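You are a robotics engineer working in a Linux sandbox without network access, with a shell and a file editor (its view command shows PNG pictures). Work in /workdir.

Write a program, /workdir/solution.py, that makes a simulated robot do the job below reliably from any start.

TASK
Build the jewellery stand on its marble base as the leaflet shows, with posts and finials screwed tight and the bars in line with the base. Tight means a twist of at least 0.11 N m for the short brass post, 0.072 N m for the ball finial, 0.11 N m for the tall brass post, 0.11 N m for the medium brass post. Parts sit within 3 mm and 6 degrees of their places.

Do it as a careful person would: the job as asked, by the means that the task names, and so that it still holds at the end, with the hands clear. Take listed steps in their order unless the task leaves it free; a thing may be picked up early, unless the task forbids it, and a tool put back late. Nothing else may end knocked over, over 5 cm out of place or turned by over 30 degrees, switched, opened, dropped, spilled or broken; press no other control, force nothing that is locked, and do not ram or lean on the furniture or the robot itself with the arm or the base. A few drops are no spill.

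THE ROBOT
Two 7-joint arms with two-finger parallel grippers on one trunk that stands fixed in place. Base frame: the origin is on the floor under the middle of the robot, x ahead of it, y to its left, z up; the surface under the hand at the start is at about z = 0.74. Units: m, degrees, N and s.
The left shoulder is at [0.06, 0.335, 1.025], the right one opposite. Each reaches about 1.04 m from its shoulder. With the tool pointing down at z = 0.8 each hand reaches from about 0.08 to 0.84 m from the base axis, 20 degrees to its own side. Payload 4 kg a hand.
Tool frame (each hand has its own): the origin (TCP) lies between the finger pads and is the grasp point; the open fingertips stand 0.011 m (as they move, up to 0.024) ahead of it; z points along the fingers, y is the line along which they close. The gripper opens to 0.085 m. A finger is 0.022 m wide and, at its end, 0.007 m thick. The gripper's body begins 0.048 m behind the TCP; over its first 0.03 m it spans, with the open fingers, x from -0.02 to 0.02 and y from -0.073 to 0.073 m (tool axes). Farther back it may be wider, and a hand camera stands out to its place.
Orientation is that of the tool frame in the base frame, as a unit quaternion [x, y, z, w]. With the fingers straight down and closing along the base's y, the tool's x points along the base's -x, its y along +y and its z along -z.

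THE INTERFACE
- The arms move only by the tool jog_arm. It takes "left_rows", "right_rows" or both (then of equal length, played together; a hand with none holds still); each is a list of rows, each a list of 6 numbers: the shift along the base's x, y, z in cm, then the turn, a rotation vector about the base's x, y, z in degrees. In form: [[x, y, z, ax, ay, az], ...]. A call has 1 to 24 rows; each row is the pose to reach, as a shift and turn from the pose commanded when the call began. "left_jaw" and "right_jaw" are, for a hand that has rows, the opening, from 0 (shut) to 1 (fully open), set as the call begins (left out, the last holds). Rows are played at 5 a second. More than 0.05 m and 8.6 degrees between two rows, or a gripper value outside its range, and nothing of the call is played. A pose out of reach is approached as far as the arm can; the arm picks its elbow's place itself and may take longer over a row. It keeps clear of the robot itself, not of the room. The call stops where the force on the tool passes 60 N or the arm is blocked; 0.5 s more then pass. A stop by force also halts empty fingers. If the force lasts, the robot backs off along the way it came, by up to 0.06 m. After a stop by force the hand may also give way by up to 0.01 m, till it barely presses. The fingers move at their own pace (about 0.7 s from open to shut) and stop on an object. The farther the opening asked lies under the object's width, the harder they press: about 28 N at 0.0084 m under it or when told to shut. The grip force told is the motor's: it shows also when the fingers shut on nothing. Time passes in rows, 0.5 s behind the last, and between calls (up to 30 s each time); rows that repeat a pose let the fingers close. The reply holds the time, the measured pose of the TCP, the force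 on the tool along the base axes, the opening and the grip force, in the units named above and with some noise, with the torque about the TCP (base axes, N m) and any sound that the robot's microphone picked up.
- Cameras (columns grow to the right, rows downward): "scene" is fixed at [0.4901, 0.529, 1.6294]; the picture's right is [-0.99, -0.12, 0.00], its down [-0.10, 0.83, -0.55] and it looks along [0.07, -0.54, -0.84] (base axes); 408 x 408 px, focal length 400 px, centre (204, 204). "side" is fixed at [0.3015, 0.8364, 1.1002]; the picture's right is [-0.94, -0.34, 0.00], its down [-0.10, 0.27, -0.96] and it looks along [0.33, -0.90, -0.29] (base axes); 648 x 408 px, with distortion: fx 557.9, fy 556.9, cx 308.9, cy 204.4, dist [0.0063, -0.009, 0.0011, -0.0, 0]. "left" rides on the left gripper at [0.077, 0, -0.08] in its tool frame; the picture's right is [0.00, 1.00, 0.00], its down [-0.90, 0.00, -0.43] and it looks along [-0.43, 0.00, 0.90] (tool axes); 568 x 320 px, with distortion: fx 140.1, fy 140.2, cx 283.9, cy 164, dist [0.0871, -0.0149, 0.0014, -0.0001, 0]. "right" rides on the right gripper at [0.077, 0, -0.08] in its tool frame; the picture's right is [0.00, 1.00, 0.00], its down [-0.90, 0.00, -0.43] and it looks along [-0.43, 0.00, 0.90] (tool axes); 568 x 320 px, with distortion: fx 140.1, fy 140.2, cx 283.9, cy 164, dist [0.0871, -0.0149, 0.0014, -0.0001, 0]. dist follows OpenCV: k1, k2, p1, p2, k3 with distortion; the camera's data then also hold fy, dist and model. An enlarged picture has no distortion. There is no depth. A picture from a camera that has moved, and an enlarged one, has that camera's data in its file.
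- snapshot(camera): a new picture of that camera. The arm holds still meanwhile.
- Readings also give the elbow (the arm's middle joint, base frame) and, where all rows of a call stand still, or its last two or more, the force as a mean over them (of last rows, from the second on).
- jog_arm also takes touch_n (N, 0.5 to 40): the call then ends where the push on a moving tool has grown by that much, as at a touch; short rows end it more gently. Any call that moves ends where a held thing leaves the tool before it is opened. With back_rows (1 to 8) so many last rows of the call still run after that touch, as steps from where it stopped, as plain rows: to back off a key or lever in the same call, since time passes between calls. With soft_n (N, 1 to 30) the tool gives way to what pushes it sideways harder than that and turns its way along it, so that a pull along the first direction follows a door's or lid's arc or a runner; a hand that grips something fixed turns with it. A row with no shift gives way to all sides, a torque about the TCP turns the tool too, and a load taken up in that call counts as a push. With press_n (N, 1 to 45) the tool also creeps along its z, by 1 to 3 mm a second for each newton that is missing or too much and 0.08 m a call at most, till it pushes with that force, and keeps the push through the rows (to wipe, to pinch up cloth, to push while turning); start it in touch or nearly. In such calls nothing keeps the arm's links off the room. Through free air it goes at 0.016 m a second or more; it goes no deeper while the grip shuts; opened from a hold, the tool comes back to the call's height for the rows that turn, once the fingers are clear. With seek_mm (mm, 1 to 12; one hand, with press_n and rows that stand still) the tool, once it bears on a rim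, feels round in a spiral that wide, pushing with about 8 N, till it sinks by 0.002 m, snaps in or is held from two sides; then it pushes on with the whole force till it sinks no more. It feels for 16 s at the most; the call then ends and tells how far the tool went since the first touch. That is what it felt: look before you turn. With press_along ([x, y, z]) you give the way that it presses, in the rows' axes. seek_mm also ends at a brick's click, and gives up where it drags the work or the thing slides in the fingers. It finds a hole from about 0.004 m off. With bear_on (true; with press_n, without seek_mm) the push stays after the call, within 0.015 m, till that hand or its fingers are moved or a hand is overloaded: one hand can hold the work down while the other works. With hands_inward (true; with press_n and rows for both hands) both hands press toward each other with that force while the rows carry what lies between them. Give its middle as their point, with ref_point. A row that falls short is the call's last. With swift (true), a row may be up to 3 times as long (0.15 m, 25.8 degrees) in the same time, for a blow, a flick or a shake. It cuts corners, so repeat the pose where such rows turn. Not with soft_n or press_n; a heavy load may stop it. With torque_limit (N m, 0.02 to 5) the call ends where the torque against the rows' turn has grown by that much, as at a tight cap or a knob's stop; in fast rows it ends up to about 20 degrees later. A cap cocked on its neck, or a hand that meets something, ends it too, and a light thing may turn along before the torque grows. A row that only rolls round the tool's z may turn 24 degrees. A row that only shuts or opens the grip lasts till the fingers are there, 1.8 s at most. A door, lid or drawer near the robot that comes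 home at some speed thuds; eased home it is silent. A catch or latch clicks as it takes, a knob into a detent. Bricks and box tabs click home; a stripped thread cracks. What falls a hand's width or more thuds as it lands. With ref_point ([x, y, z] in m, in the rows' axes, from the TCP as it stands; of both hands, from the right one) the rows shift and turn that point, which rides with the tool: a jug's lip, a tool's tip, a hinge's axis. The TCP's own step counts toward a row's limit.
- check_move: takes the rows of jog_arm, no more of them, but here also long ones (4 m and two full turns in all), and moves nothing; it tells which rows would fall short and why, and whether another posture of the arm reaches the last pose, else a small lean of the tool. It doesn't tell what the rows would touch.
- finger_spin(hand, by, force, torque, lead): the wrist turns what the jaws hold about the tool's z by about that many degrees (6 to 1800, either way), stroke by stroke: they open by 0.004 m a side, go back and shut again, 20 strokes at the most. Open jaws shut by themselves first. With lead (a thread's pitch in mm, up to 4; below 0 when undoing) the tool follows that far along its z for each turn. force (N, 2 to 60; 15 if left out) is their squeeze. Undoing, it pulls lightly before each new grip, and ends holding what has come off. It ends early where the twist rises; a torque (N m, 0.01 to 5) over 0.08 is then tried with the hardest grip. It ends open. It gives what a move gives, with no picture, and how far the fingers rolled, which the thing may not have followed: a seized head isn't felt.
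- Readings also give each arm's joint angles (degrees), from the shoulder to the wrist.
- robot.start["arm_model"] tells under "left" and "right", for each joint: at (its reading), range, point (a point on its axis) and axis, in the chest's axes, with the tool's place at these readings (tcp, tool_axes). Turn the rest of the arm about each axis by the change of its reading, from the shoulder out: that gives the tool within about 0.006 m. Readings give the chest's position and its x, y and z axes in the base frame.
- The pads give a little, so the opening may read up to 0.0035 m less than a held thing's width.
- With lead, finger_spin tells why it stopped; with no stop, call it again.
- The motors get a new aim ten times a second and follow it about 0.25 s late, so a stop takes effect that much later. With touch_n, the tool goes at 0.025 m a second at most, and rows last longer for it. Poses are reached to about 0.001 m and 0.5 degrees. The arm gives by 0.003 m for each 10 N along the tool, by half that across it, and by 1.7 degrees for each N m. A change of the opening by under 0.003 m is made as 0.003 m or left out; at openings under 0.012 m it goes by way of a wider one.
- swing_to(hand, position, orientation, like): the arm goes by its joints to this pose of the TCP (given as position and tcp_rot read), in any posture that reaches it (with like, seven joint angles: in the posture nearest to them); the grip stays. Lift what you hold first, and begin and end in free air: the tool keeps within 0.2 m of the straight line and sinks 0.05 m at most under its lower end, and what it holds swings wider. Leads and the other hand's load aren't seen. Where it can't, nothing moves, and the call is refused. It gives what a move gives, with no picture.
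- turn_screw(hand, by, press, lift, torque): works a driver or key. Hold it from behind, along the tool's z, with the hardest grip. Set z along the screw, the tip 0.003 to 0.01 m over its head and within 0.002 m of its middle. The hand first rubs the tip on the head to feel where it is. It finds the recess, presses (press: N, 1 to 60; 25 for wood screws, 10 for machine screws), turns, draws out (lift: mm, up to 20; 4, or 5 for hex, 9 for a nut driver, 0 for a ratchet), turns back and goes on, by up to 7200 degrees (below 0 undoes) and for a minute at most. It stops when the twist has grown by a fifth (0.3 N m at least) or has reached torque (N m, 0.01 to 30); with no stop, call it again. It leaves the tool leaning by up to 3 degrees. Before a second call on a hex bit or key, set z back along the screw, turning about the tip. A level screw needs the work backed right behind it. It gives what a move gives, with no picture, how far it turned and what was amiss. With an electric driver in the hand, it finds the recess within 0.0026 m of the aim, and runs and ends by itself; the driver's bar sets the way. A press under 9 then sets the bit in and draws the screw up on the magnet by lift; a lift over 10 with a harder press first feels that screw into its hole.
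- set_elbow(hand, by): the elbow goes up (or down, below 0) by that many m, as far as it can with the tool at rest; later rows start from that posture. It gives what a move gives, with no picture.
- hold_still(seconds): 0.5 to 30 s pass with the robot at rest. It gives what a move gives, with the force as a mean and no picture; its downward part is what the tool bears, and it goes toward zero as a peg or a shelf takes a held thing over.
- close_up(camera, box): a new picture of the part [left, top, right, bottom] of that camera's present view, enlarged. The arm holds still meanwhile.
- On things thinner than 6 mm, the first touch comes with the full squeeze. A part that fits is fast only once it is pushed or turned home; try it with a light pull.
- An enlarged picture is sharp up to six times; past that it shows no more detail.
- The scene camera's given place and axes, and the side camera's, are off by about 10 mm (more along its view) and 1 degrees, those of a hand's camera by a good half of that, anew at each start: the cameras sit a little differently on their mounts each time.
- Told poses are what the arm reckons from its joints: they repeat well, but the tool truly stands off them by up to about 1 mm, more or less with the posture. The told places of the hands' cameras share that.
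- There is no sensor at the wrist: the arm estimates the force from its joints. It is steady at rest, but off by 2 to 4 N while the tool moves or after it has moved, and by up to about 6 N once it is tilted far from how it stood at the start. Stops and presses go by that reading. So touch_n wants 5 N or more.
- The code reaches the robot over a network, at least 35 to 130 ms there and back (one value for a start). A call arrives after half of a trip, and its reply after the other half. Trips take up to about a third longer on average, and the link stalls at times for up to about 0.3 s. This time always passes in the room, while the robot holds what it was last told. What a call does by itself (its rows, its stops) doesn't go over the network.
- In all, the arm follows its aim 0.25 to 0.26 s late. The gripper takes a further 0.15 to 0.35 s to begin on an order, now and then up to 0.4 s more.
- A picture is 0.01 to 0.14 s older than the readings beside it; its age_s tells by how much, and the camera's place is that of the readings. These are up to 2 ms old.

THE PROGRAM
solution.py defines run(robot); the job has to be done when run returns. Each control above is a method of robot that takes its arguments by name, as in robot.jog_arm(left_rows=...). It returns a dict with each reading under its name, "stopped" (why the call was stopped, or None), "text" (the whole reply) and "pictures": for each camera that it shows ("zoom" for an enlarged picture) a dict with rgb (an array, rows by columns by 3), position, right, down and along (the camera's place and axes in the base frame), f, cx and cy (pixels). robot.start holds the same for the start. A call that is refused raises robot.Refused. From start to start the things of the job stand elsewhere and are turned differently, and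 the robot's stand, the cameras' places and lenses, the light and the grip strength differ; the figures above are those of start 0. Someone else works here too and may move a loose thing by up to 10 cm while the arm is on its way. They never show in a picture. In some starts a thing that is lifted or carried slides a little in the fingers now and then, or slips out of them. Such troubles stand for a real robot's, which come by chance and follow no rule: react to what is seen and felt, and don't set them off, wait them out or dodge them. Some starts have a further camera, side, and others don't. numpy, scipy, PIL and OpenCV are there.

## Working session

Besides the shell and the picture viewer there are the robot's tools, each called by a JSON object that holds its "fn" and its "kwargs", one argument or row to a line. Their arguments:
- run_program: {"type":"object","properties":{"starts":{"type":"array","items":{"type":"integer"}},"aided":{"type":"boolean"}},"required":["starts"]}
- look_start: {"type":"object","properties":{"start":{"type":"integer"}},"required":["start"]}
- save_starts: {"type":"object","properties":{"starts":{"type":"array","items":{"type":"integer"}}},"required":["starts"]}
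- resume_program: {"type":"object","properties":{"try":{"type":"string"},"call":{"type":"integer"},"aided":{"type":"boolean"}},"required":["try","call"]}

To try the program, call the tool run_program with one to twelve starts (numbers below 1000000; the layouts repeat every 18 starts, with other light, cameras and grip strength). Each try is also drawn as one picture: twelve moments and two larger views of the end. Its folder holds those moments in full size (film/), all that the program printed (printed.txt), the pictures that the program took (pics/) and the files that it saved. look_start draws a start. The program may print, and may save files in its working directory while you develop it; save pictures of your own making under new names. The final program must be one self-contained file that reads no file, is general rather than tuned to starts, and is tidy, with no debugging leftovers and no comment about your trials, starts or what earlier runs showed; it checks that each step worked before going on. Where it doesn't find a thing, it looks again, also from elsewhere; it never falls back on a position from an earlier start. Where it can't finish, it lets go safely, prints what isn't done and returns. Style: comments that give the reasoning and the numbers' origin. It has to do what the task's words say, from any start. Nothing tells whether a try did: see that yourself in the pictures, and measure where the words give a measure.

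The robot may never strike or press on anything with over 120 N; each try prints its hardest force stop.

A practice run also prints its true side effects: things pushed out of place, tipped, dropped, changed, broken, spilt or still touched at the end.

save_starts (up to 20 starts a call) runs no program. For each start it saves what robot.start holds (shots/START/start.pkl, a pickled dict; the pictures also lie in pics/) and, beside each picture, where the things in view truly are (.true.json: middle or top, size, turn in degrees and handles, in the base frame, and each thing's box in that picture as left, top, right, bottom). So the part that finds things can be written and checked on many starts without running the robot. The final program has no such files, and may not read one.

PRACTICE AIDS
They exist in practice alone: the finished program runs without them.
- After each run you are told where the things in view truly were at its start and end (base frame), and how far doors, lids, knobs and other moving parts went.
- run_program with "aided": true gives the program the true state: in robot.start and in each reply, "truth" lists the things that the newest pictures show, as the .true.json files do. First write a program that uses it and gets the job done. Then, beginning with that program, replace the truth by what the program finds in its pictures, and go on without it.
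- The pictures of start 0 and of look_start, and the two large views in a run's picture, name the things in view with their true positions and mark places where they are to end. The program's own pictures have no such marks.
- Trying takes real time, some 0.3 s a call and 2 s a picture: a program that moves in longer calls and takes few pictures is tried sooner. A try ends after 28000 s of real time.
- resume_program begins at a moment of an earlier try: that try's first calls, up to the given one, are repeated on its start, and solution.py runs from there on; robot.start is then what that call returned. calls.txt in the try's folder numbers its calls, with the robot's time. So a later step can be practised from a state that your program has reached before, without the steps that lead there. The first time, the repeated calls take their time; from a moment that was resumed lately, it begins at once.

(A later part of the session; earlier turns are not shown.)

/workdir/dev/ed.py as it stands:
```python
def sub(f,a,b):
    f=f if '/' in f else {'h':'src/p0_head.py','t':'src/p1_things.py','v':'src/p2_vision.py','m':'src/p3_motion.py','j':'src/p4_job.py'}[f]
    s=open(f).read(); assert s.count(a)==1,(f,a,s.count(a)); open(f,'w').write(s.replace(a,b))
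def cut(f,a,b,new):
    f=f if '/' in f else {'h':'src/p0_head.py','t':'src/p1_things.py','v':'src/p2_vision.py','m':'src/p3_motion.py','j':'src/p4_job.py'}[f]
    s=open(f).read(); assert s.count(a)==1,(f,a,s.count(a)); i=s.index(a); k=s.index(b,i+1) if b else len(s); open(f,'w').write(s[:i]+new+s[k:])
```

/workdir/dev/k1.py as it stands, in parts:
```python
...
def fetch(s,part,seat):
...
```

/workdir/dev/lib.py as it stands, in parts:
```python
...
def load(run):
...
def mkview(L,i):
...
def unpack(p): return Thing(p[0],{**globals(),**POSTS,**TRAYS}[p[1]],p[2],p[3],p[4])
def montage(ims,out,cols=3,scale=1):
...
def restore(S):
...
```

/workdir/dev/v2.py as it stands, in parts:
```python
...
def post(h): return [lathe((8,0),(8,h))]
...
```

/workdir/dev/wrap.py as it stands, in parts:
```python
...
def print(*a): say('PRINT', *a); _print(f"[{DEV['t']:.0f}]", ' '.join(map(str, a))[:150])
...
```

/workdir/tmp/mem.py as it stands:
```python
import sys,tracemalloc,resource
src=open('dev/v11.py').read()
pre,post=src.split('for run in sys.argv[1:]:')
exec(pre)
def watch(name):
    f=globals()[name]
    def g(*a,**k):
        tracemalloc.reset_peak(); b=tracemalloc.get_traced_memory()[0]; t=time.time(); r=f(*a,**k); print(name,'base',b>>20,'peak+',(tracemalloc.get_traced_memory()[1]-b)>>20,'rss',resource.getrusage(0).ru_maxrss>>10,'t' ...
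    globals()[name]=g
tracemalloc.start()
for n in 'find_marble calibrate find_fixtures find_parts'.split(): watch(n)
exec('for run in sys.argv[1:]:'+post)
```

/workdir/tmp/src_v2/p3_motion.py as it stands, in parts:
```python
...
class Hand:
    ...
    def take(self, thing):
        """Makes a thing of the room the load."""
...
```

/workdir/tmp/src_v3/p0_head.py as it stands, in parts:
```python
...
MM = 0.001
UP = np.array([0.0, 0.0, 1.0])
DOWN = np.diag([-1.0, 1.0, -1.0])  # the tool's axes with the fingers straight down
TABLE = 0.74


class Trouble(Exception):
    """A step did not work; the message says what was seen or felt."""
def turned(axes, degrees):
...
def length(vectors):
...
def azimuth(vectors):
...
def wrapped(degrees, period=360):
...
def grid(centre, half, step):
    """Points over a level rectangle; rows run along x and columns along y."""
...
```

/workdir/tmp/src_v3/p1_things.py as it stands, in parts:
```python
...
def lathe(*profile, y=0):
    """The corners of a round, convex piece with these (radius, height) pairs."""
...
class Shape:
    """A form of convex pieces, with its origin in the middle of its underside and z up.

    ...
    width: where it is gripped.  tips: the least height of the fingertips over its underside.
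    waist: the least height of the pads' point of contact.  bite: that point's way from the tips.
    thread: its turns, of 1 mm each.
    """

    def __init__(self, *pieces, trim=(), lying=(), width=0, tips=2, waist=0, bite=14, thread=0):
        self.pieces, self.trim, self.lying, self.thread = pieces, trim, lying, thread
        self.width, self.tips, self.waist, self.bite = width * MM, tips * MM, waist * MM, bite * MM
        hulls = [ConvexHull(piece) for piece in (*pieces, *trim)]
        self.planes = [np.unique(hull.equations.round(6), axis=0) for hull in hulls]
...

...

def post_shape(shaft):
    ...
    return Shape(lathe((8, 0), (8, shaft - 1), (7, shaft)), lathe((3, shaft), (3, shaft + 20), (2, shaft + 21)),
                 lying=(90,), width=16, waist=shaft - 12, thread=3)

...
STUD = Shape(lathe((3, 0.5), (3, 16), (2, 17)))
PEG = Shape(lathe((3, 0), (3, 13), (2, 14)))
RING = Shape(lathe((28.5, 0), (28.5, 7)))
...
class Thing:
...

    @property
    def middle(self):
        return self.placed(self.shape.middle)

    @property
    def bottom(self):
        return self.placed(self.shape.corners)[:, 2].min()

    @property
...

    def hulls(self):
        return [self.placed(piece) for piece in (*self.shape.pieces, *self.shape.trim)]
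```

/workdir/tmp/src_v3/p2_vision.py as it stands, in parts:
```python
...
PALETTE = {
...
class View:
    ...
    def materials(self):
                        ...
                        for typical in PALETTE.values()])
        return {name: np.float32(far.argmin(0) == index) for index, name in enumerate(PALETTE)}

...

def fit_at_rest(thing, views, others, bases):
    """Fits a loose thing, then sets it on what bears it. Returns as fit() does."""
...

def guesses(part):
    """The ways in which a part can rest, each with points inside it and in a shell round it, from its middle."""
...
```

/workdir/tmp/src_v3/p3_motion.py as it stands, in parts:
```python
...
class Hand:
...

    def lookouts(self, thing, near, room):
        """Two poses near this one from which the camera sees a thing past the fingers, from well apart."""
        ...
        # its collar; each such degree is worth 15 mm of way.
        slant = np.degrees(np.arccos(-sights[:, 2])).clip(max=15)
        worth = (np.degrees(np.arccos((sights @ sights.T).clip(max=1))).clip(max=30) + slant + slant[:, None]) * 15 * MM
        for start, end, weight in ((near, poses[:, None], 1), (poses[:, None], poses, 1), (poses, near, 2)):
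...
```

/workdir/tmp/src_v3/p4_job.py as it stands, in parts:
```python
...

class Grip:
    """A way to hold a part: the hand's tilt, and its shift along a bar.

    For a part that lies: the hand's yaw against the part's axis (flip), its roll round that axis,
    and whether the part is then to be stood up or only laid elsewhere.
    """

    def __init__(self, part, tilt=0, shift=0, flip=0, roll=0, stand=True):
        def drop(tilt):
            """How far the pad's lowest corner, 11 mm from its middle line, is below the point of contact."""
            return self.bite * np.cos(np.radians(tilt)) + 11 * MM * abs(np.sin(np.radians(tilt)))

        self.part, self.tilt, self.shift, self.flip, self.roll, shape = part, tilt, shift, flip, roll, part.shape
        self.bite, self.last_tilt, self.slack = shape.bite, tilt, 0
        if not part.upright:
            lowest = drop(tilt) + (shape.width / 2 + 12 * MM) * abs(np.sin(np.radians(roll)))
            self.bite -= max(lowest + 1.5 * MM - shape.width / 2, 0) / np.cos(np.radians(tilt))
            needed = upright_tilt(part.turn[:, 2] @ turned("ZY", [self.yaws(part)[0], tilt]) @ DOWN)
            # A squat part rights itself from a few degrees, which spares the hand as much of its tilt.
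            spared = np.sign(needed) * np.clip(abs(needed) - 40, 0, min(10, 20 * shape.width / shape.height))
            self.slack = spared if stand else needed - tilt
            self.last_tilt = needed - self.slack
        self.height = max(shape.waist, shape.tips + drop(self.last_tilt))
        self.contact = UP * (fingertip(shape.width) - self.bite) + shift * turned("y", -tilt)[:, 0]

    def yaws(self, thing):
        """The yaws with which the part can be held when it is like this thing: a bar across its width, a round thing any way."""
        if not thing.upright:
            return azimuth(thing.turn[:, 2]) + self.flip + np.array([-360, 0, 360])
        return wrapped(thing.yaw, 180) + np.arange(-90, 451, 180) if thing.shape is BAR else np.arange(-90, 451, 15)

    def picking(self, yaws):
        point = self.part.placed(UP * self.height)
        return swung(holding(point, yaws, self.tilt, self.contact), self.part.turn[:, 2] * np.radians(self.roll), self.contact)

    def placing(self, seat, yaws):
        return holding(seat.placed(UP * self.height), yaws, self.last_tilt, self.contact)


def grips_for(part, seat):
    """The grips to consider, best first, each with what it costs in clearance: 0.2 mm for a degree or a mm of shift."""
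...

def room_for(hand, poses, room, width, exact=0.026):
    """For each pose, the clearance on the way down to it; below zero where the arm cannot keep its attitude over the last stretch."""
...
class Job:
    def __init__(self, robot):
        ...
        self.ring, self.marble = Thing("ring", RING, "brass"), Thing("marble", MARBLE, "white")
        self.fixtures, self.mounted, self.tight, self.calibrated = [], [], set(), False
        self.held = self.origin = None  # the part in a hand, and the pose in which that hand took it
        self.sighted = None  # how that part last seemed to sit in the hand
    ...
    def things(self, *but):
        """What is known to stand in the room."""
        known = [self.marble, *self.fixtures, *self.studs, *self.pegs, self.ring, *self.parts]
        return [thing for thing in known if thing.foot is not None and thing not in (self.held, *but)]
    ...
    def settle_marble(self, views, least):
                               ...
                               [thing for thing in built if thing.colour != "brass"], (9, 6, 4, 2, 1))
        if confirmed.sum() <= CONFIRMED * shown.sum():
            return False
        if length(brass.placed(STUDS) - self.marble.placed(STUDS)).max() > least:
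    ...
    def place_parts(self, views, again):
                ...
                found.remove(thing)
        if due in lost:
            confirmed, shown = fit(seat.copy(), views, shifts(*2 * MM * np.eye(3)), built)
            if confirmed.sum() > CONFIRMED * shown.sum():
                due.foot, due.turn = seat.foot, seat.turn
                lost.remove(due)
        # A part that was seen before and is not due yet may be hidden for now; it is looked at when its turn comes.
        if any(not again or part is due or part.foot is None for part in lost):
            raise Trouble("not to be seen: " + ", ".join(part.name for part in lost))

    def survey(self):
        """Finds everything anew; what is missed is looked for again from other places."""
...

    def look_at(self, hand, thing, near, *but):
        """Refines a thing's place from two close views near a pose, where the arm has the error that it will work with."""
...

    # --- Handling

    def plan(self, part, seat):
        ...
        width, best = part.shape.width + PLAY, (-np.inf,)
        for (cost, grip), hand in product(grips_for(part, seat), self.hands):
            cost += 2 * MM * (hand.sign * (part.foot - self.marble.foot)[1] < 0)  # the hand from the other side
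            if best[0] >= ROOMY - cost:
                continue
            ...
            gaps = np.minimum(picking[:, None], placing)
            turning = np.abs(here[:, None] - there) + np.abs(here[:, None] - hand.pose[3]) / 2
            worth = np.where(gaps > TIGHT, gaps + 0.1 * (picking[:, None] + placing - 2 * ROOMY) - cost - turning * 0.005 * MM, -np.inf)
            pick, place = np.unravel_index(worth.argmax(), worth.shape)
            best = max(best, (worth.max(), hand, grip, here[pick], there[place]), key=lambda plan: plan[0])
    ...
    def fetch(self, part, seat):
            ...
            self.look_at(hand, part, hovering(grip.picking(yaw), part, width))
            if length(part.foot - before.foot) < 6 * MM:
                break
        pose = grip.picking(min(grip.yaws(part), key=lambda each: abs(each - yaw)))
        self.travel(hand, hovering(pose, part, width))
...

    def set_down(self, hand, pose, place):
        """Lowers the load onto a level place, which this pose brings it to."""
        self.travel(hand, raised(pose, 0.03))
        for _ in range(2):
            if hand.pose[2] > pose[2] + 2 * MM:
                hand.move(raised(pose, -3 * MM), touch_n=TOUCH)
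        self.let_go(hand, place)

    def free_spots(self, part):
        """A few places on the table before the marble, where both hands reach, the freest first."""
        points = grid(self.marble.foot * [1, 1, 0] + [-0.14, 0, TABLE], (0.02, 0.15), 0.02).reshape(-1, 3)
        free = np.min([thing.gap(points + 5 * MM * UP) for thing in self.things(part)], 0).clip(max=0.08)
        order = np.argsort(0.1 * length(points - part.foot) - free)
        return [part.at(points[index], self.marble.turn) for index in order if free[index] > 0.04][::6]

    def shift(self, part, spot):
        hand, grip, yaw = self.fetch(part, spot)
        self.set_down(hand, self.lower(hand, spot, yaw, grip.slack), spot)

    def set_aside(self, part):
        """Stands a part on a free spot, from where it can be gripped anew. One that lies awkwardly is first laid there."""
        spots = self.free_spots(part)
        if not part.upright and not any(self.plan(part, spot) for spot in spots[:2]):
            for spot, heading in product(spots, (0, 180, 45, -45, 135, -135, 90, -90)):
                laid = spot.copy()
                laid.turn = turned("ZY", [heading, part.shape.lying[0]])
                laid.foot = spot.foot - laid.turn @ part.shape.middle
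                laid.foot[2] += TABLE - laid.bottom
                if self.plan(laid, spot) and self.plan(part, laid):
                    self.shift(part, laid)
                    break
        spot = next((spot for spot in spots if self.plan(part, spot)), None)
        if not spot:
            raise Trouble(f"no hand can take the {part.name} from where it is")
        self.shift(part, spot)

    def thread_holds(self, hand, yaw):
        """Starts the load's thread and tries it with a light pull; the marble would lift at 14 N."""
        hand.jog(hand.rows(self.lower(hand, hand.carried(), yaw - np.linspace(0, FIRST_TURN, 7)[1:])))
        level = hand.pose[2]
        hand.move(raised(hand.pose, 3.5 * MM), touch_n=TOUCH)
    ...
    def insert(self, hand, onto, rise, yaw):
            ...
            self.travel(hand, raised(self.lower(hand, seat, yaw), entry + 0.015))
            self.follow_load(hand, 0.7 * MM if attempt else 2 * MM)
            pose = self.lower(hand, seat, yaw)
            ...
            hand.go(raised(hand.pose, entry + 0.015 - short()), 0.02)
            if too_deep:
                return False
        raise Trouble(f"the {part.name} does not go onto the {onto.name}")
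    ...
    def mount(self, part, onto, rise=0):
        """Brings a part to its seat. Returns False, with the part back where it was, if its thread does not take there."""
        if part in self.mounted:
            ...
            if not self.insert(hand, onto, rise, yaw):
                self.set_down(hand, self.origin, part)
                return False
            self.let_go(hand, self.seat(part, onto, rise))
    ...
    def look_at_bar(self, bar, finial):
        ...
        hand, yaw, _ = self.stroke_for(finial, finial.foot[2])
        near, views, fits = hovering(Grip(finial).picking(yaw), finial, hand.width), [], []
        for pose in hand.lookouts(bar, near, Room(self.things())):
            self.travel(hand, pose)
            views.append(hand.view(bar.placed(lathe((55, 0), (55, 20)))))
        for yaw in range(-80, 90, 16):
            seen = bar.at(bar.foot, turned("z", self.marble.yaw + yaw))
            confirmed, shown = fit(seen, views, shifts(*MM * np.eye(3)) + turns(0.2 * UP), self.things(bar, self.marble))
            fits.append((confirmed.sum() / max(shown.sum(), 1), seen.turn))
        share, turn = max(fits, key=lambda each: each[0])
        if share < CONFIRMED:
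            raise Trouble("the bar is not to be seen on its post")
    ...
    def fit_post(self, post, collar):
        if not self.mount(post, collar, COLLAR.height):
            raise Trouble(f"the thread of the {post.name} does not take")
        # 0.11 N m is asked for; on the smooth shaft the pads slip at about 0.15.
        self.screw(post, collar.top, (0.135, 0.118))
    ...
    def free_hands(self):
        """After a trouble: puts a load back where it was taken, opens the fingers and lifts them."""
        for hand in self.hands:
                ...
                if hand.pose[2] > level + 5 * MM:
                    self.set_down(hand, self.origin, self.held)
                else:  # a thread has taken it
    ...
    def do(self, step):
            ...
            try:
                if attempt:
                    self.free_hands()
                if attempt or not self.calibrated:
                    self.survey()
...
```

View /workdir/start0/pics/000_scene.png

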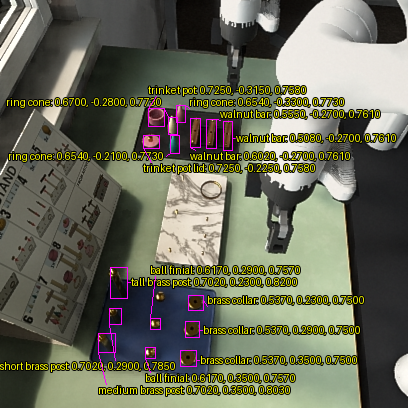

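```bash
cd /workdir && cat > tmp/f3.py <<'E'
exec(open('dev/lib.py').read())
L=load('024_start66'); S=L['states'][2]; job=restore(S)
tray=[t for t in job.fixtures if t.colour=='blue'][0]
best=[]
for i in L['views']:
    if i<100: continue
    v=mkview(L,i); p=v.pixels(np.array([q.foot for q in job.posts+job.finials+job.collars]))
    inside=((p>10)&(p<[558,310])).all(1); 
    if inside[:3].any(): best.append((v.focal/length(v.place-job.posts[1].foot),i,inside.sum()))
best.sort(reverse=True); print(best[:30])
ims=[]
for _,i,_ in best[:6]:
    v=mkview(L,i); ims.append(v.rgb)
montage(ims,'tmp/a.png',2)
E
python tmp/f3.py
```

```text
[(np.float64(898.770612668336), 102, np.int64(9)), (np.float64(740.3992322729417), 109, np.int64(9)), (np.float64(739.6027371018536), 137, np.int64(9)), (np.float64(739.2939084295904), 123, np.int64(9)), (np.float64(739.2529198855444), 151, np.int64(9)), (np.float64(738.594405947678), 165, np.int64(9)), (np.float64(667.9515897772368), 164, np.int64(9)), (np.float64(667.2494490293411), 150, np.int64(9)), (np.float64(665.8590791972963), 136, np.int64(9)), (np.float64(665.8256721327169), 122, np.int64(9)), (np.float64(665.5620553190765), 108, np.int64(9)), (np.float64(654.5546861239178), 166, np.int64(9)), (np.float64(654.463095807369), 110, np.int64(9)), (np.float64(654.0467028555707), 138, np.int64(9)), (np.float64(653.2079917008896), 124, np.int64(9)), (np.float64(652.0361030067335), 152, np.int64(9)), (np.float64(639.2078962525527), 168, np.int64(9)), (np.float64(638.0084188276007), 126, np.int64(9)), (np.float64(637.9356913866368), 140, np.int64(9)), (np.float64(637.3191961315634), 154, np.int64(9)), (np.float64(636.108119310684), 112, np.int64(9)), (np.float64(589.4143215619926), 127, np.int64(9)), (np.float64(589.1138128362425), 141, np.int64(9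)), (np.float64(589.0148415109059), 113, np.int64(9)), (np.float64(588.7674259354777), 169, np.int64(9)), (np.float64(588.7572319274569), 155, np.int64(9)), (np.float64(580.6097970963039), 167, np.int64(9)), (np.float64(580.3921466997085), 125, np.int64(9)), (np.float64(580.3072725527344), 153, np.int64(9)), (np.float64(580.1593827814601), 139, np.int64(9))]
```

View /workdir/tmp/a.png

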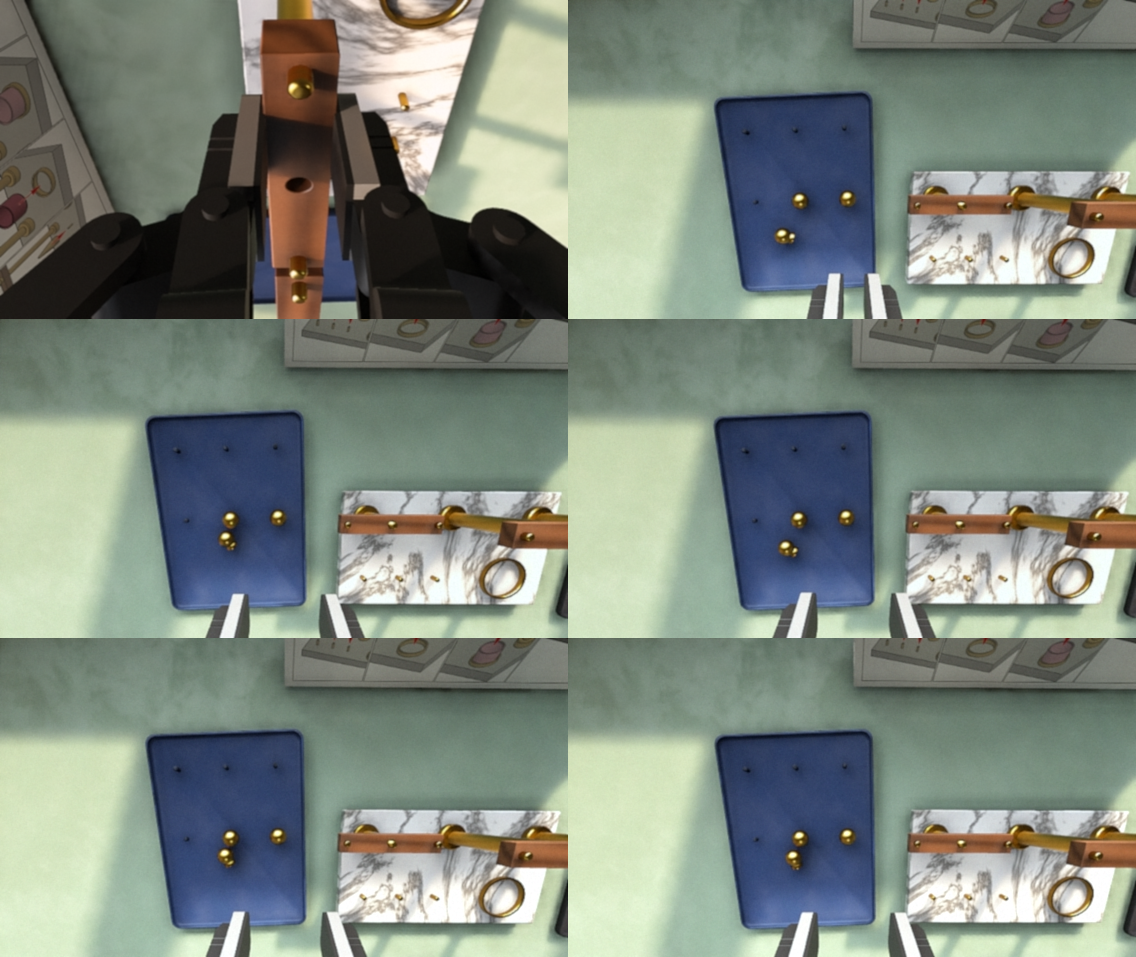

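```bash
cd /workdir && cat > tmp/f4.py <<'E'
exec(open('dev/lib.py').read())
from collections import defaultdict
rows=defaultdict(list)
for run in sorted(glob.glob('runs/02[34]_*/log.pkl')):
    run=run.split('/')[1]; L=load(run)
    for f in L['fits']:
        if f['who']!='look_at' or "end" not in f['before'][0]: continue
        V=[mkview(L,i) for i in f['views']]; O=[unpack(o) for o in f['others']]; b=unpack(f['before']); line=f"{run[9:]} z{f['views'][-1]}"
        T=[t for v in V for t in v.truth if 'post' in t['name']]; t=min(T,key=lambda t:length((t['centre']-b.foot)[:2])) if T else None
        line+=f" prior {((b.foot-t['centre'])*1000)[:2].round(1)}"
        for name,reaches,s in (('a',(5,3,1.5,1),4),('b',(3,2,1,1),2),('c',(2,1.5,1,1),1.5)):
            a=b.copy(); c,n=fit(a,V,shifts([s*MM,0,0],[0,s*MM,0],.7*MM*UP),O,reaches); e=((a.foot-t['centre'])*1000)[:2]
            line+=f" | {e.round(1)} {(c/np.maximum(n,1)).round(2)}"; rows[name].append((*e,c.sum()/n.sum()))
        rows['p'].append((*((b.foot-t['centre'])*1000)[:2],1))
        if min(rows[k][-1][2] for k in 'abc')<.75 or max(np.abs(rows[k][-1][:2]).max() for k in 'abc')>1.2: print(line,n)
for k,v in rows.items(): v=np.array(v); print(k,len(v),'rms',np.sqrt((v[:,:2]**2).mean(0)).round(2),'share',v[:,2].mean().round(2),v[:,2].min().round(2))
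E
python tmp/f4.py
```

```text
20 z147 prior [-0.9  0.2] | [-1.1  2.1] [0.87 0.57] | [-1.  2.] [0.93 0.68] | [-1.   1.9] [0.93 0.62] [54 40]
22 z141 prior [0.1 0.5] | [-1. -0.] [0.48 0.77] | [ 0.3 -0.9] [0.84 0.81] | [ 0.2 -0.9] [0.86 0.81] [56 53]
22 z174 prior [0.2 0.2] | [ 1.2 -0.2] [0.67 0.74] | [ 1.2 -0.2] [0.69 0.74] | [ 1.2 -0.2] [0.69 0.74] [52 42]
31 z109 prior [-0.3 -0.1] | [-0.6  1.3] [0.97 0.91] | [-0.6  1.3] [0.95 0.91] | [-0.6  1.2] [0.97 0.91] [60 57]
57 z159 prior [ 0.1 -0.1] | [-1.9  0.1] [0.31 0.42] | [0.8 0.2] [0.64 0.81] | [0.7 0.2] [0.64 0.81] [55 53]
57 z176 prior [ 0.1 -0.1] | [-1.8  0.2] [0.38 0.42] | [0.8 0.1] [0.64 0.76] | [0.8 0.1] [0.64 0.75] [55 51]
57 z193 prior [ 0.1 -0.1] | [-1.8  0.1] [0.35 0.44] | [ 0.7 -0.1] [0.67 0.81] | [ 0.7 -0.1] [0.67 0.77] [55 47]
57 z210 prior [ 0.1 -0.1] | [-1.9 -0. ] [0.31 0.4 ] | [0.9 0.2] [0.64 0.74] | [0.8 0.2] [0.62 0.79] [55 53]
57 z227 prior [ 0.1 -0.1] | [-1.9  0.4] [0.41 0.4 ] | [0.7 0.1] [0.65 0.77] | [0.8 0.1] [0.67 0.74] [54 47]
57 z244 prior [ 0.1 -0.1] | [-1.9  0.4] [0.38 0.38] | [0.7 0.2] [0.65 0.83] | [0.6 0.2] [0.65 0.83] [54 53]
59 z144 prior [-0.3  0. ] | [ 0.6 -0.5] [0.8  0.61] | [ 0.5 -0.6] [0.75 0.77] | [ 0.5 -0.6] [0.78 0.77] [45 56]
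63 z139 prior [ 0.1 -0.6] | [1.2 0. ] [0.85 1.  ] | [1.2 0. ] [0.87 1.  ] | [1.2 0. ] [0.87 1.  ] [55 23]
63 z155 prior [-0.6 -0.2] | [1.3 0. ] [0.8  0.91] | [1.3 0. ] [0.82 0.84] | [1.1 0. ] [0.8  0.79] [61 57]
64 z109 prior [-0.4  0.7] | [-1.2  0.6] [0.38 0.78] | [-0.1  1.1] [0.79 0.82] | [-0.1  1. ] [0.83 0.82] [58 44]
66 z180 prior [-0.5 -1.6] | [-0.3 -1.6] [0.89 0.78] | [-0.3 -1.6] [0.89 0.78] | [-0.3 -1.6] [0.89 0.81] [56 54]
66 z183 prior [-0.3 -1.6] | [-0.1 -1.6] [0.86 0.78] | [-0.1 -1.6] [0.86 0.78] | [-0.2 -1.5] [0.82 0.8 ] [56 54]
66 z189 prior [-0.1 -1.6] | [-0.1 -1.5] [0.88 0.8 ] | [-0.1 -1.5] [0.88 0.78] | [-0.1 -1.5] [0.88 0.78] [56 54]
66 z195 prior [-0.1 -1.5] | [-0.5 -1.3] [0.84 0.85] | [-0.5 -1.4] [0.82 0.83] | [-0.4 -1.3] [0.82 0.83] [56 54]
68 z125 prior [0.  0.8] | [ 0.1 -0.4] [0.71 0.85] | [ 0.1 -0.3] [0.71 0.79] | [ 0.1 -0.3] [0.71 0.79] [51 48]
a 46 rms [0.87 0.71] share 0.77 0.35
b 46 rms [0.57 0.72] share 0.83 0.69
c 46 rms [0.55 0.7 ] share 0.83 0.69
p 46 rms [0.35 0.67] share 1.0 1.0
```

```bash
cd /workdir && cat > tmp/ed1.py <<'E'
exec(open('dev/ed.py').read())
# things
sub('t','''    waist: the least height of the pads' point of contact.  bite: that point's way from the tips.
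    thread: its turns, of 1 mm each.
    """

    def __init__(self, *pieces, trim=(), lying=(), width=0, tips=2, waist=0, bite=14, thread=0):
        self.pieces, self.trim, self.lying, self.thread = pieces, trim, lying, thread
        self.width, self.tips, self.waist, self.bite = width * MM, tips * MM, waist * MM, bite * MM
''','''    waist: the least height of the pads' point of contact.  bite: that point's way from the tips.
    balance: where along its axis it is gripped when it lies.  thread: its turns, of 1 mm each.
    """

    def __init__(self, *pieces, trim=(), lying=(), width=0, tips=2, waist=0, bite=14, balance=13, thread=0):
        self.pieces, self.trim, self.lying, self.thread = pieces, trim, lying, thread
        self.width, self.tips, self.waist, self.bite, self.balance = np.array([width, tips, waist, bite, balance]) * MM
''')
sub('t',"waist=shaft - 12, thread=3)","waist=shaft - 12, balance=shaft / 2, thread=3)")
sub('t',"PEG = Shape(","TRAY_PIN = Shape(lathe((2.5, 0), (2.5, 7)))  # posts and finials come standing on these\nPEG = Shape(")
sub('t','''    @property
    def middle(self):
        return self.placed(self.shape.middle)
''','''    @property
    def middle(self):
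        return self.placed(self.shape.middle)

    @property
    def cloud(self):
        return self.placed(self.shape.cloud)
''')
sub('t','''    def hulls(self):''','''    def resting(self, turn, point):
        """The thing turned so, with its point of balance over a point and its bottom level with that."""
        thing = self.at(point - turn[:, 2] * self.shape.balance, turn)
        return thing.at(thing.foot + UP * (point[2] - thing.bottom), turn)

    @property
    def ground(self):
        """The point under its point of balance, level with its bottom."""
        return np.r_[self.placed(UP * self.shape.balance)[:2], self.bottom]

    def hulls(self):''')
for f in 'tvmj':
    p={'t':'src/p1_things.py','v':'src/p2_vision.py','m':'src/p3_motion.py','j':'src/p4_job.py'}[f]; s=open(p).read()
    import re
    s=re.sub(r'\b(thing|load|seen|part)\.placed\(\1\.shape\.cloud\)',r'\1.cloud',s); open(p,'w').write(s)
# vision
cut('v','def fit_at_rest(','def guesses(','''def loose_ways(thing):
    """The ways in which a thing can move on a level floor and show it."""
    return shifts([4 * MM, 0, 0], [0, 4 * MM, 0]) + turns(0.2 * UP) * (thing.shape is BAR or not thing.upright)


def leaning_ways(thing):
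    """The ways in which a thing can differ from that if it rests on something: a fallen one may also lean."""
    return shifts(4 * MM * UP) + turns(0.15 * thing.turn[:, 1]) * (not thing.upright)


def share(confirmed, shown):
    return confirmed.sum() / max(shown.sum(), 30)


def fit_at_rest(thing, views, others, bases):
    """Fits a loose thing, then sets it on what bears it, unless it clearly leans. Returns the share of its outline that shows."""
    level = thing.copy()
    leaning = share(*fit(thing, views, loose_ways(thing) + leaning_ways(thing), others))
    floors = np.array([floor_under(thing.middle, bases)] + [TRAY_RAILS] * (thing.shape is BAR))
    level = level.resting(turned("z", thing.yaw - level.yaw) @ level.turn,
                          np.r_[thing.ground[:2], floors[np.abs(floors - thing.bottom).argmin()]])
    resting = share(*fit(level, views, loose_ways(level), others, (2, 1, 1)))
    if thing.upright or resting > leaning - 0.1:
        thing.foot, thing.turn = level.foot, level.turn
        return resting
    return leaning


def refine(thing, views, others, loose):
    """The thing as close views show it, with the counts of fit().

    What does not fit well is sought farther off and, if it is loose, leaning and in its other poses of rest.
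    """
    def guesses():
        yield thing.copy(), shifts(0.7 * MM * UP), (3, 2, 1, 1)
        yield thing.copy(), shifts(0.7 * MM * UP), (6, 4, 2, 1)
        if loose:
            yield thing.copy(), leaning_ways(thing), (6, 4, 2, 1)
            for turn in rest_turns(thing.shape, 30):
                yield thing.resting(turned("z", thing.yaw) @ turn, thing.ground), shifts(MM * UP), (6, 4, 2, 1)

    best = None
    for guess, ways, reaches in guesses():
        counts = fit(guess, views, loose_ways(guess) + ways, others, reaches)
        if not best or share(*counts) > share(*best[1:]) + 0.03:
            best = guess, *counts
        if share(*best[1:]) > 0.92:
            break
    return best


def rest_turns(shape, step):
    """The turns in which a part can rest, this many degrees apart."""
    upright = [(yaw, 0) for yaw in (np.arange(-90, 90, step / 1.5) if shape is BAR else [0])]
    return turned("ZY", upright + list(product(range(0, 360, step), shape.lying)))


''')
cut('v','def guesses(part):',None,'''def likely_places(part, space, points, steps):
    """Rows of (score, thing) where a part may be, standing and lying.

    space holds the share of its colour at levels over a grid of points; a part is where its own
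    space is full of that colour and the shell round it is not.
    """
    def mean(cells, offsets):
        x, y, z = (offsets / steps).round().astype(int).T
        offsets = (x * space.shape[1] + y) * space.shape[2] + z.clip(0, space.shape[2] - 1)
        return sum(space.take(cells * space.shape[2] + offset, mode="clip") for offset in offsets) / len(offsets)

    shape, choose = part.shape, np.random.default_rng(0).permutation
    spans = (np.arange(-half, half, 3 * MM) for half in (shape.high - shape.low) / 2 + 9 * MM)
    probes = np.stack(np.meshgrid(*spans), -1).reshape(-1, 3)
    gap = shape.gap(probes + shape.middle, len(shape.pieces))
    cells = np.flatnonzero(space.max(2) > 0.5)
    poses = list(product(rest_turns(shape, 15), (TRAY_FLOOR, MARBLE_TOP)))
    heights = [floor - TABLE - ((shape.corners - shape.middle) @ turn[2]).min() for turn, floor in poses]
    best, chosen = np.zeros((2, 2, points[..., 0].size))
    for index, ((turn, floor), height) in enumerate(zip(poses, heights)):
        offsets, lies = probes @ turn.T + UP * height, int(turn[2, 2] < 0.9)
        shell = (gap > 3 * MM) & (gap < 7 * MM) & (offsets[:, 2] > floor - TABLE + 2 * MM)
        kept = cells[mean(cells, UP[None] * height) > 0.1]
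        scores = mean(kept, choose(offsets[gap < -MM])[:150]) - mean(kept, choose(offsets[shell])[:250])
        scores *= 0.8 if lies else 1  # of its many turns one always fits by chance
        better = scores > best[lies, kept]
        best[lies, kept[better]], chosen[lies, kept[better]] = scores[better], index
    best, chosen = (each.reshape(2, *points.shape[:2]) for each in (best, chosen.astype(int)))
    for lies, *cell in np.argwhere((best > 0.2) & (best == ndimage.maximum_filter(best, (1, 9, 9)))):
        index = chosen[lies][tuple(cell)]
        turn = poses[index][0]
        yield best[lies][tuple(cell)], part.at(points[tuple(cell)] + UP * heights[index] - turn @ shape.middle, turn)


def find_parts(views, parts, others, bases):
    """Things like these parts that show in the views, leaving out what the others account for."""
    steps, offers = np.array([2, 2, 4]) * MM, []
    points = grid((0.62, 0, TABLE), (0.32, 0.65), steps[0])
    materials = [view.materials() for view in views]
    for colour in sorted({part.colour for part in parts}):
        kinds = {part.shape: part for part in parts if part.colour == colour}
        images = [with_seen(view, [shown[colour]]) for view, shown in zip(views, materials)]
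        heights = np.arange(0, max(shape.height for shape in kinds) + 0.035, steps[2])
        space = np.dstack([shares(views, images, points + UP * height)[..., 0].copy() for height in heights])
        offers += [offer for part in kinds.values() for offer in likely_places(part, space, points, steps)]
    found = []
    for _, thing in sorted(offers, key=lambda offer: -offer[0]):
        def is_free():
            return all(other.gap(thing.middle) > 4 * MM for other in [*others, *found])

        wanted = sum(map(thing.is_like, found)) < sum(map(thing.is_like, parts))
        if wanted and is_free() and fit_at_rest(thing, views, [*others, *found], bases) > CONFIRMED and is_free():
            found.append(thing)
    return found
''')
sub('v',"return {name: np.float32(far.argmin(0) == index) for index, name in enumerate(PALETTE)}","return {name: far.argmin(0) == index for index, name in enumerate(PALETTE)}")
E
python tmp/ed1.py && sed -i 's/^def fit_at_rest(t,\*a).*/def fit_at_rest(t,*a): r=_far(t,*a); TR.append(f"{t.name[:4]}{chr(126)*(not t.upright)}{r:.2f}"); return r/' dev/v11.py && python tmp/mem.py 024_start59 && python dev/v11.py 023_start20 024_start61 024_start65
```

```text
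find_marble base 88 peak+ 30 rss 265 t 1.7
calibrate base 92 peak+ 58 rss 298 t 3.7
calibrate base 92 peak+ 59 rss 302 t 4.2
find_marble base 92 peak+ 30 rss 302 t 1.3
find_fixtures base 89 peak+ 105 rss 339 t 6.6
find_parts base 89 peak+ 114 rss 363 t 19.8
024_start59 [0.573 0.01  0.76 ] -0.05 [('tray', [0.618, 0.292], -3), ('tray', [0.62, -0.27], 1), ('leaflet', [0.785, 0.009], 0)] cpu [12.  7. 20.]
    fini0.82 fini0.74 fini0.82 coll0.81 coll0.84 coll0.89 teal0.97 crea0.98 bar0.90 bar0.86 pink1.00 shor0.79 bar0.95 pot0.84 tall0.94 medi0.92 lid0.95
    coll[1 0 0] coll[0 0 0] coll[0 0 0] shor[1 0 0] tall[ 0 -1  1] medi[0 0 0] bar[-1  1  0] bar[0 0 0] bar[0 0 0] fini[0 0 0] fini[-1  0  0] fini[ -4 -59   0] pink[0 0 0] teal[0 0 0] crea[0 0 0] pot[0 0 0] lid[0 0 0]
   rss MB 363.421875
023_start20 [0.573 0.01  0.76 ] 0.01 [('tray', [0.616, 0.286], -1), ('tray', [0.62, -0.27], 1), ('leaflet', [0.785, 0.01], 0)] cpu [ 8.  7. 15.]
    coll0.87 coll0.88 coll0.88 fini0.74 fini0.78 fini0.72 teal0.98 bar0.95 shor0.84 bar0.89 bar0.95 pink0.98 pot0.86 crea~0.96 tall0.92 medi0.88 lid0.90
    coll[-1  0  0] coll[-1  0  0] coll[-1  1  0] shor[-1  1  0] tall[-1  1  1] medi[-1  1  0] bar[0 0 0] bar[0 0 0] bar[0 0 0] fini[-1  0  0] fini[-1  0  0] fini[ -2 -60   0] pink[0 0 0] teal[0 0 0] crea[-1  0  1] pot[0 0 0] lid[0 0 0]
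   rss MB 321.12890625
024_start61 [0.573 0.01  0.76 ] -0.01 [('tray', [0.608, 0.282], -3), ('tray', [0.62, -0.27], 1), ('leaflet', [0.785, 0.01], 0)] cpu [ 9.  6. 16.]
    coll0.90 coll0.86 coll0.87 fini0.81 fini0.73 fini0.78 crea0.91 bar0.94 pink0.97 bar0.94 bar0.96 shor0.85 teal~0.96 tall0.94 pot0.86 medi0.89 lid0.93
    coll[ 0 -1  0] coll[-1 -1  0] coll[-1 -1  0] shor[-1 -1  0] tall[-1 -1  1] medi[ 0 -1  0] bar[0 0 0] bar[0 0 0] bar[0 0 0] fini[0 0 0] fini[-1  0  0] fini[ -4 -60   0] pink[0 0 0] teal[0 0 0] crea[0 0 0] pot[0 0 0] lid[0 0 0]
   rss MB 338.2734375
024_start65 [0.573 0.11  0.76 ] -0.0 [('tray', [0.618, 0.394], -4), ('tray', [0.62, -0.17], 1), ('leaflet', [0.78, 0.161], 3)] cpu [ 9.  6. 16.]
    coll0.86 coll0.83 coll0.92 fini0.76 fini0.80 fini0.82 teal1.00 bar0.86 medi0.82 crea0.98 bar0.88 pink0.99 shor0.86 bar0.96 pot0.72 tall0.94 lid0.93
    coll[-1  0  0] coll[ 0 -1  0] coll[-1 -1  0] shor[0 0 0] tall[ 0 -1  1] medi[-1  0  0] bar[-1  0  0] bar[0 0 0] bar[0 0 0] fini[-1  0  0] fini[-1  0  0] fini[ -5 -60   0] pink[0 0 0] teal[0 0 0] crea[0 0 0] pot[0 0 0] lid[0 0 0]
   rss MB 347.85546875
```

```bash
cd /workdir && cat > tmp/ed2.py <<'E'
exec(open('dev/ed.py').read())
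cut('j','class Grip:','def room_for(','''class Grip:
    """A way to hold a part: the hand's tilt, and its shift along a bar or along a part that lies.

    For a part that lies, also: the hand's yaw against the part's axis (flip), its roll round that
    axis, and whether the part is then to be stood up or only laid elsewhere.
    """

    def __init__(self, part, tilt=0, shift=0, flip=0, roll=0, stand=True):
        def drop(tilt):
            """How far the pad's lowest corner, 11 mm from its middle line, is below the point of contact."""
            return self.bite * np.cos(np.radians(tilt)) + 11 * MM * abs(np.sin(np.radians(tilt)))

        self.part, self.tilt, self.shift, self.flip, self.roll, shape = part, tilt, shift, flip, roll, part.shape
        self.bite, self.last_tilt, self.slack = shape.bite, tilt, 0
        if not part.upright:
            lowest = drop(tilt) + (shape.width / 2 + 12 * MM) * abs(np.sin(np.radians(roll)))
            self.bite -= max(lowest + 1.5 * MM - shape.width / 2, 0) / np.cos(np.radians(tilt))
            needed = upright_tilt(part.turn[:, 2] @ turned("ZY", [self.yaws(part)[0], tilt]) @ DOWN)
            # A squat part rights itself from a few degrees, which spares the hand as much of its tilt.
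            spared = np.sign(needed) * np.clip(abs(needed) - 40, 0, 9 * (shape.height < 2.5 * shape.width))
            self.slack = spared if stand else needed - tilt
            self.last_tilt = needed - self.slack
        self.height = max(shape.waist if part.upright else shape.balance + shift, shape.tips + drop(self.last_tilt))
        self.contact = UP * (fingertip(shape.width) - self.bite) + shift * part.upright * turned("y", -tilt)[:, 0]

    def yaws(self, thing):
        """The yaws with which the part can be held when it is like this thing: a bar across its width, a round thing any way."""
        if not thing.upright:
            return azimuth(thing.turn[:, 2]) + self.flip + np.array([-360, 0, 360])
        return wrapped(thing.yaw, 180) + np.arange(-90, 451, 180) if thing.shape is BAR else np.arange(-90, 451, 15)

    def picking(self, yaws):
        point = self.part.placed(UP * self.height)
        return swung(holding(point, yaws, self.tilt, self.contact), self.part.turn[:, 2] * np.radians(self.roll), self.contact)

    def placing(self, seat, yaws):
        return holding(seat.placed(UP * self.height), yaws, self.last_tilt, self.contact)

    def is_sound(self):
        """Whether the pads reach well past the part's middle line, and the part stays off the palm and the camera."""
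        pose, shape = self.picking(self.yaws(self.part))[0], self.part.shape
        palm = box_gap((self.part.cloud - pose[:3]) @ frames(pose), hand_boxes(shape.width)[-5:]).min()
        return self.bite > 2 * MM and palm > 5 * MM and abs(self.last_tilt) < 85

    def cost(self):
        """What the grip is charged in clearance: 0.2 mm for a degree or a mm of shift, and more for a shallow bite."""
        slant = abs(self.tilt) + abs(self.roll) if self.tilt == self.last_tilt else 0
        return 0.2 * (slant * MM + abs(self.shift)) + 3 * max(5 * MM - self.bite, 0)


def grips_for(part, seat):
    """The grips to consider, best first."""
    along = [0]
    if part.shape in (BAR, *POSTS.values()) and (part.shape is BAR) == part.upright:
        along = np.array([0, -10, 10, -20, 20]) * MM * (1 if part.shape is BAR else part.shape.balance / 0.035)
    if part.upright:
        grips = [Grip(part, *way) for way in product(range(-30, 31, 6), along)]
    elif seat.upright:
        grips = [Grip(part, *way) for way in product(range(-42, 63, 4), along[::2], (0, 180))]
    else:
        grips = [Grip(part, *way, stand=False) for way in product(range(-24, 25, 12), along, (0, 180), range(-12, 13, 6))]
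    return sorted(filter(Grip.is_sound, grips), key=Grip.cost)


''')
sub('j','''        self.fixtures, self.mounted, self.tight, self.calibrated = [], [], set(), False
''','''        self.fixtures, self.tray_pins, self.mounted, self.tight, self.calibrated = [], [], [], set(), False
        self.variety = 0  # once a step has failed twice, chance has a say in the choice of views and grips
''')
sub('j',"known = [self.marble, *self.fixtures, *self.studs,","known = [self.marble, *self.fixtures, *self.tray_pins, *self.studs,")
sub('j','''            if confirmed.sum() > CONFIRMED * shown.sum():
                due.foot''','''            if share(confirmed, shown) > CONFIRMED:
                due.foot''')
sub('j','''            confirmed, shown = fit(seat.copy(), views, shifts(*2 * MM * np.eye(3)), built)
            if share(confirmed, shown) > CONFIRMED:''','''            if share(*fit(seat.copy(), views, shifts(*2 * MM * np.eye(3)), built)) > CONFIRMED:''')
sub('j','''        if due in lost:
            if share(''','''        if due in lost and share(''')
sub('j','''                due.foot, due.turn = seat.foot, seat.turn
                lost.remove(due)
''','''            due.foot, due.turn = seat.foot, seat.turn
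            lost.remove(due)
''')
sub('j','''            raise Trouble("not to be seen: " + ", ".join(part.name for part in lost))
''','''            raise Trouble("not to be seen: " + ", ".join(part.name for part in lost))
        self.tray_pins = self.tray_pins or [Thing("pin", TRAY_PIN, "dark", part.foot) for part in self.posts + self.finials]
''')
sub('j',"if confirmed.sum() <= CONFIRMED * shown.sum():\n            return False","if share(confirmed, shown) < CONFIRMED:\n            return False")
cut('j','    def look_at(self','    # --- Handling','''    def close_views(self, hand, thing, near, points):
        """Two views of a thing's points from near a pose, where the arm has the error that it will work with."""
        views = []
        for pose in hand.lookouts(thing, near, Room(self.things()), self.variety):
            self.travel(hand, pose)
            views.append(hand.view(points))
        return views

    def look_at(self, hand, thing, near, *but):
        """Refines a thing's place from close by."""
        views, loose = self.close_views(hand, thing, near, thing.cloud), thing in self.parts and thing not in self.mounted
        seen, confirmed, shown = refine(thing, views, self.things(thing, self.marble, *self.tray_pins, *but), loose)
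        if share(confirmed, shown) < CONFIRMED or (confirmed < CONFIRMED / 2 * shown).any():
            raise Trouble(f"the {thing.name} is not where it was expected")
        # Heights are seen to 2 mm only, so the known one is kept unless it is clearly wrong.
        rise = seen.bottom - thing.bottom
        thing.foot, thing.turn = seen.foot - UP * rise * (abs(rise) < 3 * MM), seen.turn

    def look_at_load(self, hand):
        """The load as it seems to sit in the tool's frame, if it shows clearly.

        Flat pads let it slide and pivot only in their plane.
        """
        seen, (x, y, z) = hand.carried(), hand.axes.T
        view = hand.view(seen.cloud, past_load=False)
        ways = shifts(2 * MM * x, 0.5 * MM * y, 2 * MM * z) + turns(0.05 * y)
        confirmed, shown = fit(seen, [view], ways, self.things(self.marble, *self.tray_pins))
        return hand.as_load(seen) if confirmed[0] > 0.88 * max(shown[0], 80) else None

    def follow_load(self, hand):
        """Takes over a slide in the fingers. One view tells a change to 2 mm, and a place less well."""
        before, now = self.sighted, self.look_at_load(hand)
        if before and now and length(slid := (now.foot - before.foot) * [1, 0, 1]) > 2.5 * MM:
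            hand.load, self.sighted = hand.load.at(hand.load.foot + slid, now.turn @ before.turn.T @ hand.load.turn), now

''')
sub('j','''        for (cost, grip), hand in product(grips_for(part, seat), self.hands):
            cost += 2 * MM * (hand.sign * (part.foot - self.marble.foot)[1] < 0)  # the hand from the other side
''','''        for grip, hand in product(grips_for(part, seat), self.hands):
            cost = grip.cost() + self.variety * CHANCE.uniform(0, 4 * MM)
            cost += 2 * MM * (hand.sign * (part.foot - self.marble.foot)[1] < 0)  # the hand from the other side
''')
sub('j','''            if best[0] >= ROOMY - cost:''','''            if best[0] >= ROOMY - cost - MM:''')
sub('j','''            turning = np.abs(here[:, None] - there) + np.abs(here[:, None] - hand.pose[3]) / 2
''','''            turning = np.abs(here[:, None] - there) + np.abs(here[:, None] - hand.pose[3]) / 2
            turning = turning + self.variety * CHANCE.uniform(0, 400, turning.shape)
''')
sub('j','''            if length(part.foot - before.foot) < 6 * MM:
                break
''','''            if part.upright < before.upright:
                raise Trouble(f"the {part.name} lies on its side")
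            if length(part.cloud - before.cloud).max() < 6 * MM:
                break
''')
cut('j','    def set_down(self','    def thread_holds(','''    def set_down(self, hand, pose, place):
        """Lowers the load onto a level place, which this pose brings it to."""
        self.travel(hand, raised(pose, 0.03))
        for _ in range(2):
            if hand.pose[2] > pose[2] + 2 * MM:
                hand.move(raised(pose, -3 * MM), touch_n=TOUCH)
        self.let_go(hand, place)

    def free_spots(self, part, turn):
        """The part, turned so, on a few places of the table before the marble, where both hands reach; the freest first."""
        points = grid(self.marble.foot * [1, 1, 0] + [-0.14, 0, TABLE], (0.02, 0.16), 0.02).reshape(-1, 3)
        spots = [part.resting(turn, point) for point in points]
        low = np.array([spot.cloud[::5] * [1, 1, 0] for spot in spots]) + UP * (TABLE + 5 * MM)
        free = np.min([thing.gap(low).min(1) for thing in self.things(part)], 0).clip(max=0.07)
        order = np.argsort(0.1 * length(points - part.foot) - free)
        return [spots[index] for index in order if free[index] > 0.025][::6]

    def put_away(self, hand):
        """Sets the load on a free spot, as it stood or lay when it was taken; for want of one, where it was."""
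        part, room = self.held, Room(self.things(), TABLE)
        for spot in self.free_spots(part, part.turn):
            pose = self.origin + np.r_[spot.foot - part.foot, 0, 0, 0]
            if room_for(hand, pose[None], room, part.shape.width + PLAY)[0] > TIGHT:
                return self.set_down(hand, pose, spot)
        return self.set_down(hand, self.origin, part)

    def shift(self, part, spot):
        hand, grip, yaw = self.fetch(part, spot)
        self.set_down(hand, self.lower(hand, spot, yaw, grip.slack), spot)

    def way_up(self, part):
        """A free spot on which the part can be stood, if there is one."""
        return next((spot for spot in self.free_spots(part, self.marble.turn)[:3] if self.plan(part, spot)), None)

    def lay_out(self, part):
        """Lays a lying part on a free spot, heading so that it can be stood up from there."""
        for heading in (90, -90, 135, -135, 45, -45, 0, 180):
            for laid in self.free_spots(part, turned("ZY", [heading, part.shape.lying[0]]))[:2]:
                if self.plan(part, laid) and self.way_up(laid):
                    return self.shift(part, laid)
        raise Trouble(f"no hand can take the {part.name} from where it lies")

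    def set_aside(self, part):
        """Stands a part on a free spot, from where it can be gripped anew."""
        # A post falls over if it is stood up 7 degrees out of true, so it is first laid where nothing can prop it.
        propped = min(thing.gap(part.cloud).min() for thing in self.things(part, *self.tray_pins)) < 3 * MM
        if not part.upright and (part in self.posts and (propped or part.bottom > TABLE + 2 * MM) or not self.way_up(part)):
            self.lay_out(part)
        spot = self.way_up(part)
        if not spot:
            raise Trouble(f"no hand can take the {part.name} from where it is")
        self.shift(part, spot)

''')
sub('j',"self.follow_load(hand, 0.7 * MM if attempt else 2 * MM)","self.follow_load(hand)")
sub('j','''            if too_deep:
                return False''','''            if too_deep and part.shape is FINIAL:
                return False''')
sub('j','''Returns False, with the part back where it was, if its thread does not take there."""''','''Returns False, with the part put away, if its thread does not take there."""''')
sub('j','''                self.set_down(hand, self.origin, part)
                return False''','''                self.put_away(hand)
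                return False''')
sub('j','''        if not self.mount(post, collar, COLLAR.height):
            raise Trouble(f"the thread of the {post.name} does not take")
''','''        self.mount(post, collar, COLLAR.height)
''')
sub('j','''        near, views, fits = hovering(Grip(finial).picking(yaw), finial, hand.width), [], []
        for pose in hand.lookouts(bar, near, Room(self.things())):
            self.travel(hand, pose)
            views.append(hand.view(bar.placed(lathe((55, 0), (55, 20)))))
''','''        near, fits = hovering(Grip(finial).picking(yaw), finial, hand.width), []
        views = self.close_views(hand, bar, near, bar.placed(lathe((55, 0), (55, 20))))
''')
sub('j','''            confirmed, shown = fit(seen, views, shifts(*MM * np.eye(3)) + turns(0.2 * UP), self.things(bar, self.marble))
            fits.append((confirmed.sum() / max(shown.sum(), 1), seen.turn))
        share, turn = max(fits, key=lambda each: each[0])
        if share < CONFIRMED:''','''            counts = fit(seen, views, shifts(*MM * np.eye(3)) + turns(0.2 * UP), self.things(bar, self.marble))
            fits.append((share(*counts), seen.turn))
        best, turn = max(fits, key=lambda each: each[0])
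        if best < CONFIRMED:''')
sub('j','''puts a load back where it was taken, opens''','''puts a load away, opens''')
sub('j',"self.set_down(hand, self.origin, self.held)","self.put_away(hand)")
sub('j','''            try:
                if attempt:
                    self.free_hands()''','''            self.variety = int(attempt > 1)
            try:
                if attempt:
                    self.free_hands()''')
sub('m',"def lookouts(self, thing, near, room):","def lookouts(self, thing, near, room, variety):")
sub('m','''        slant = np.degrees(np.arccos(-sights[:, 2])).clip(max=15)
''','''        slant = np.degrees(np.arccos(-sights[:, 2])).clip(max=15) + variety * CHANCE.uniform(0, 15, len(poses))
''')
sub('h','''TABLE = 0.74
''','''TABLE = 0.74
CHANCE = np.random.default_rng(0)
''')
E
python tmp/ed2.py && grep -n "look_at\b\|'look_at'" dev/wrap.py dev/k1.py
```

```text
dev/wrap.py:44:    if who in ('look_at', 'look_at_load', 'look_at_bar', 'settle_marble'):
```

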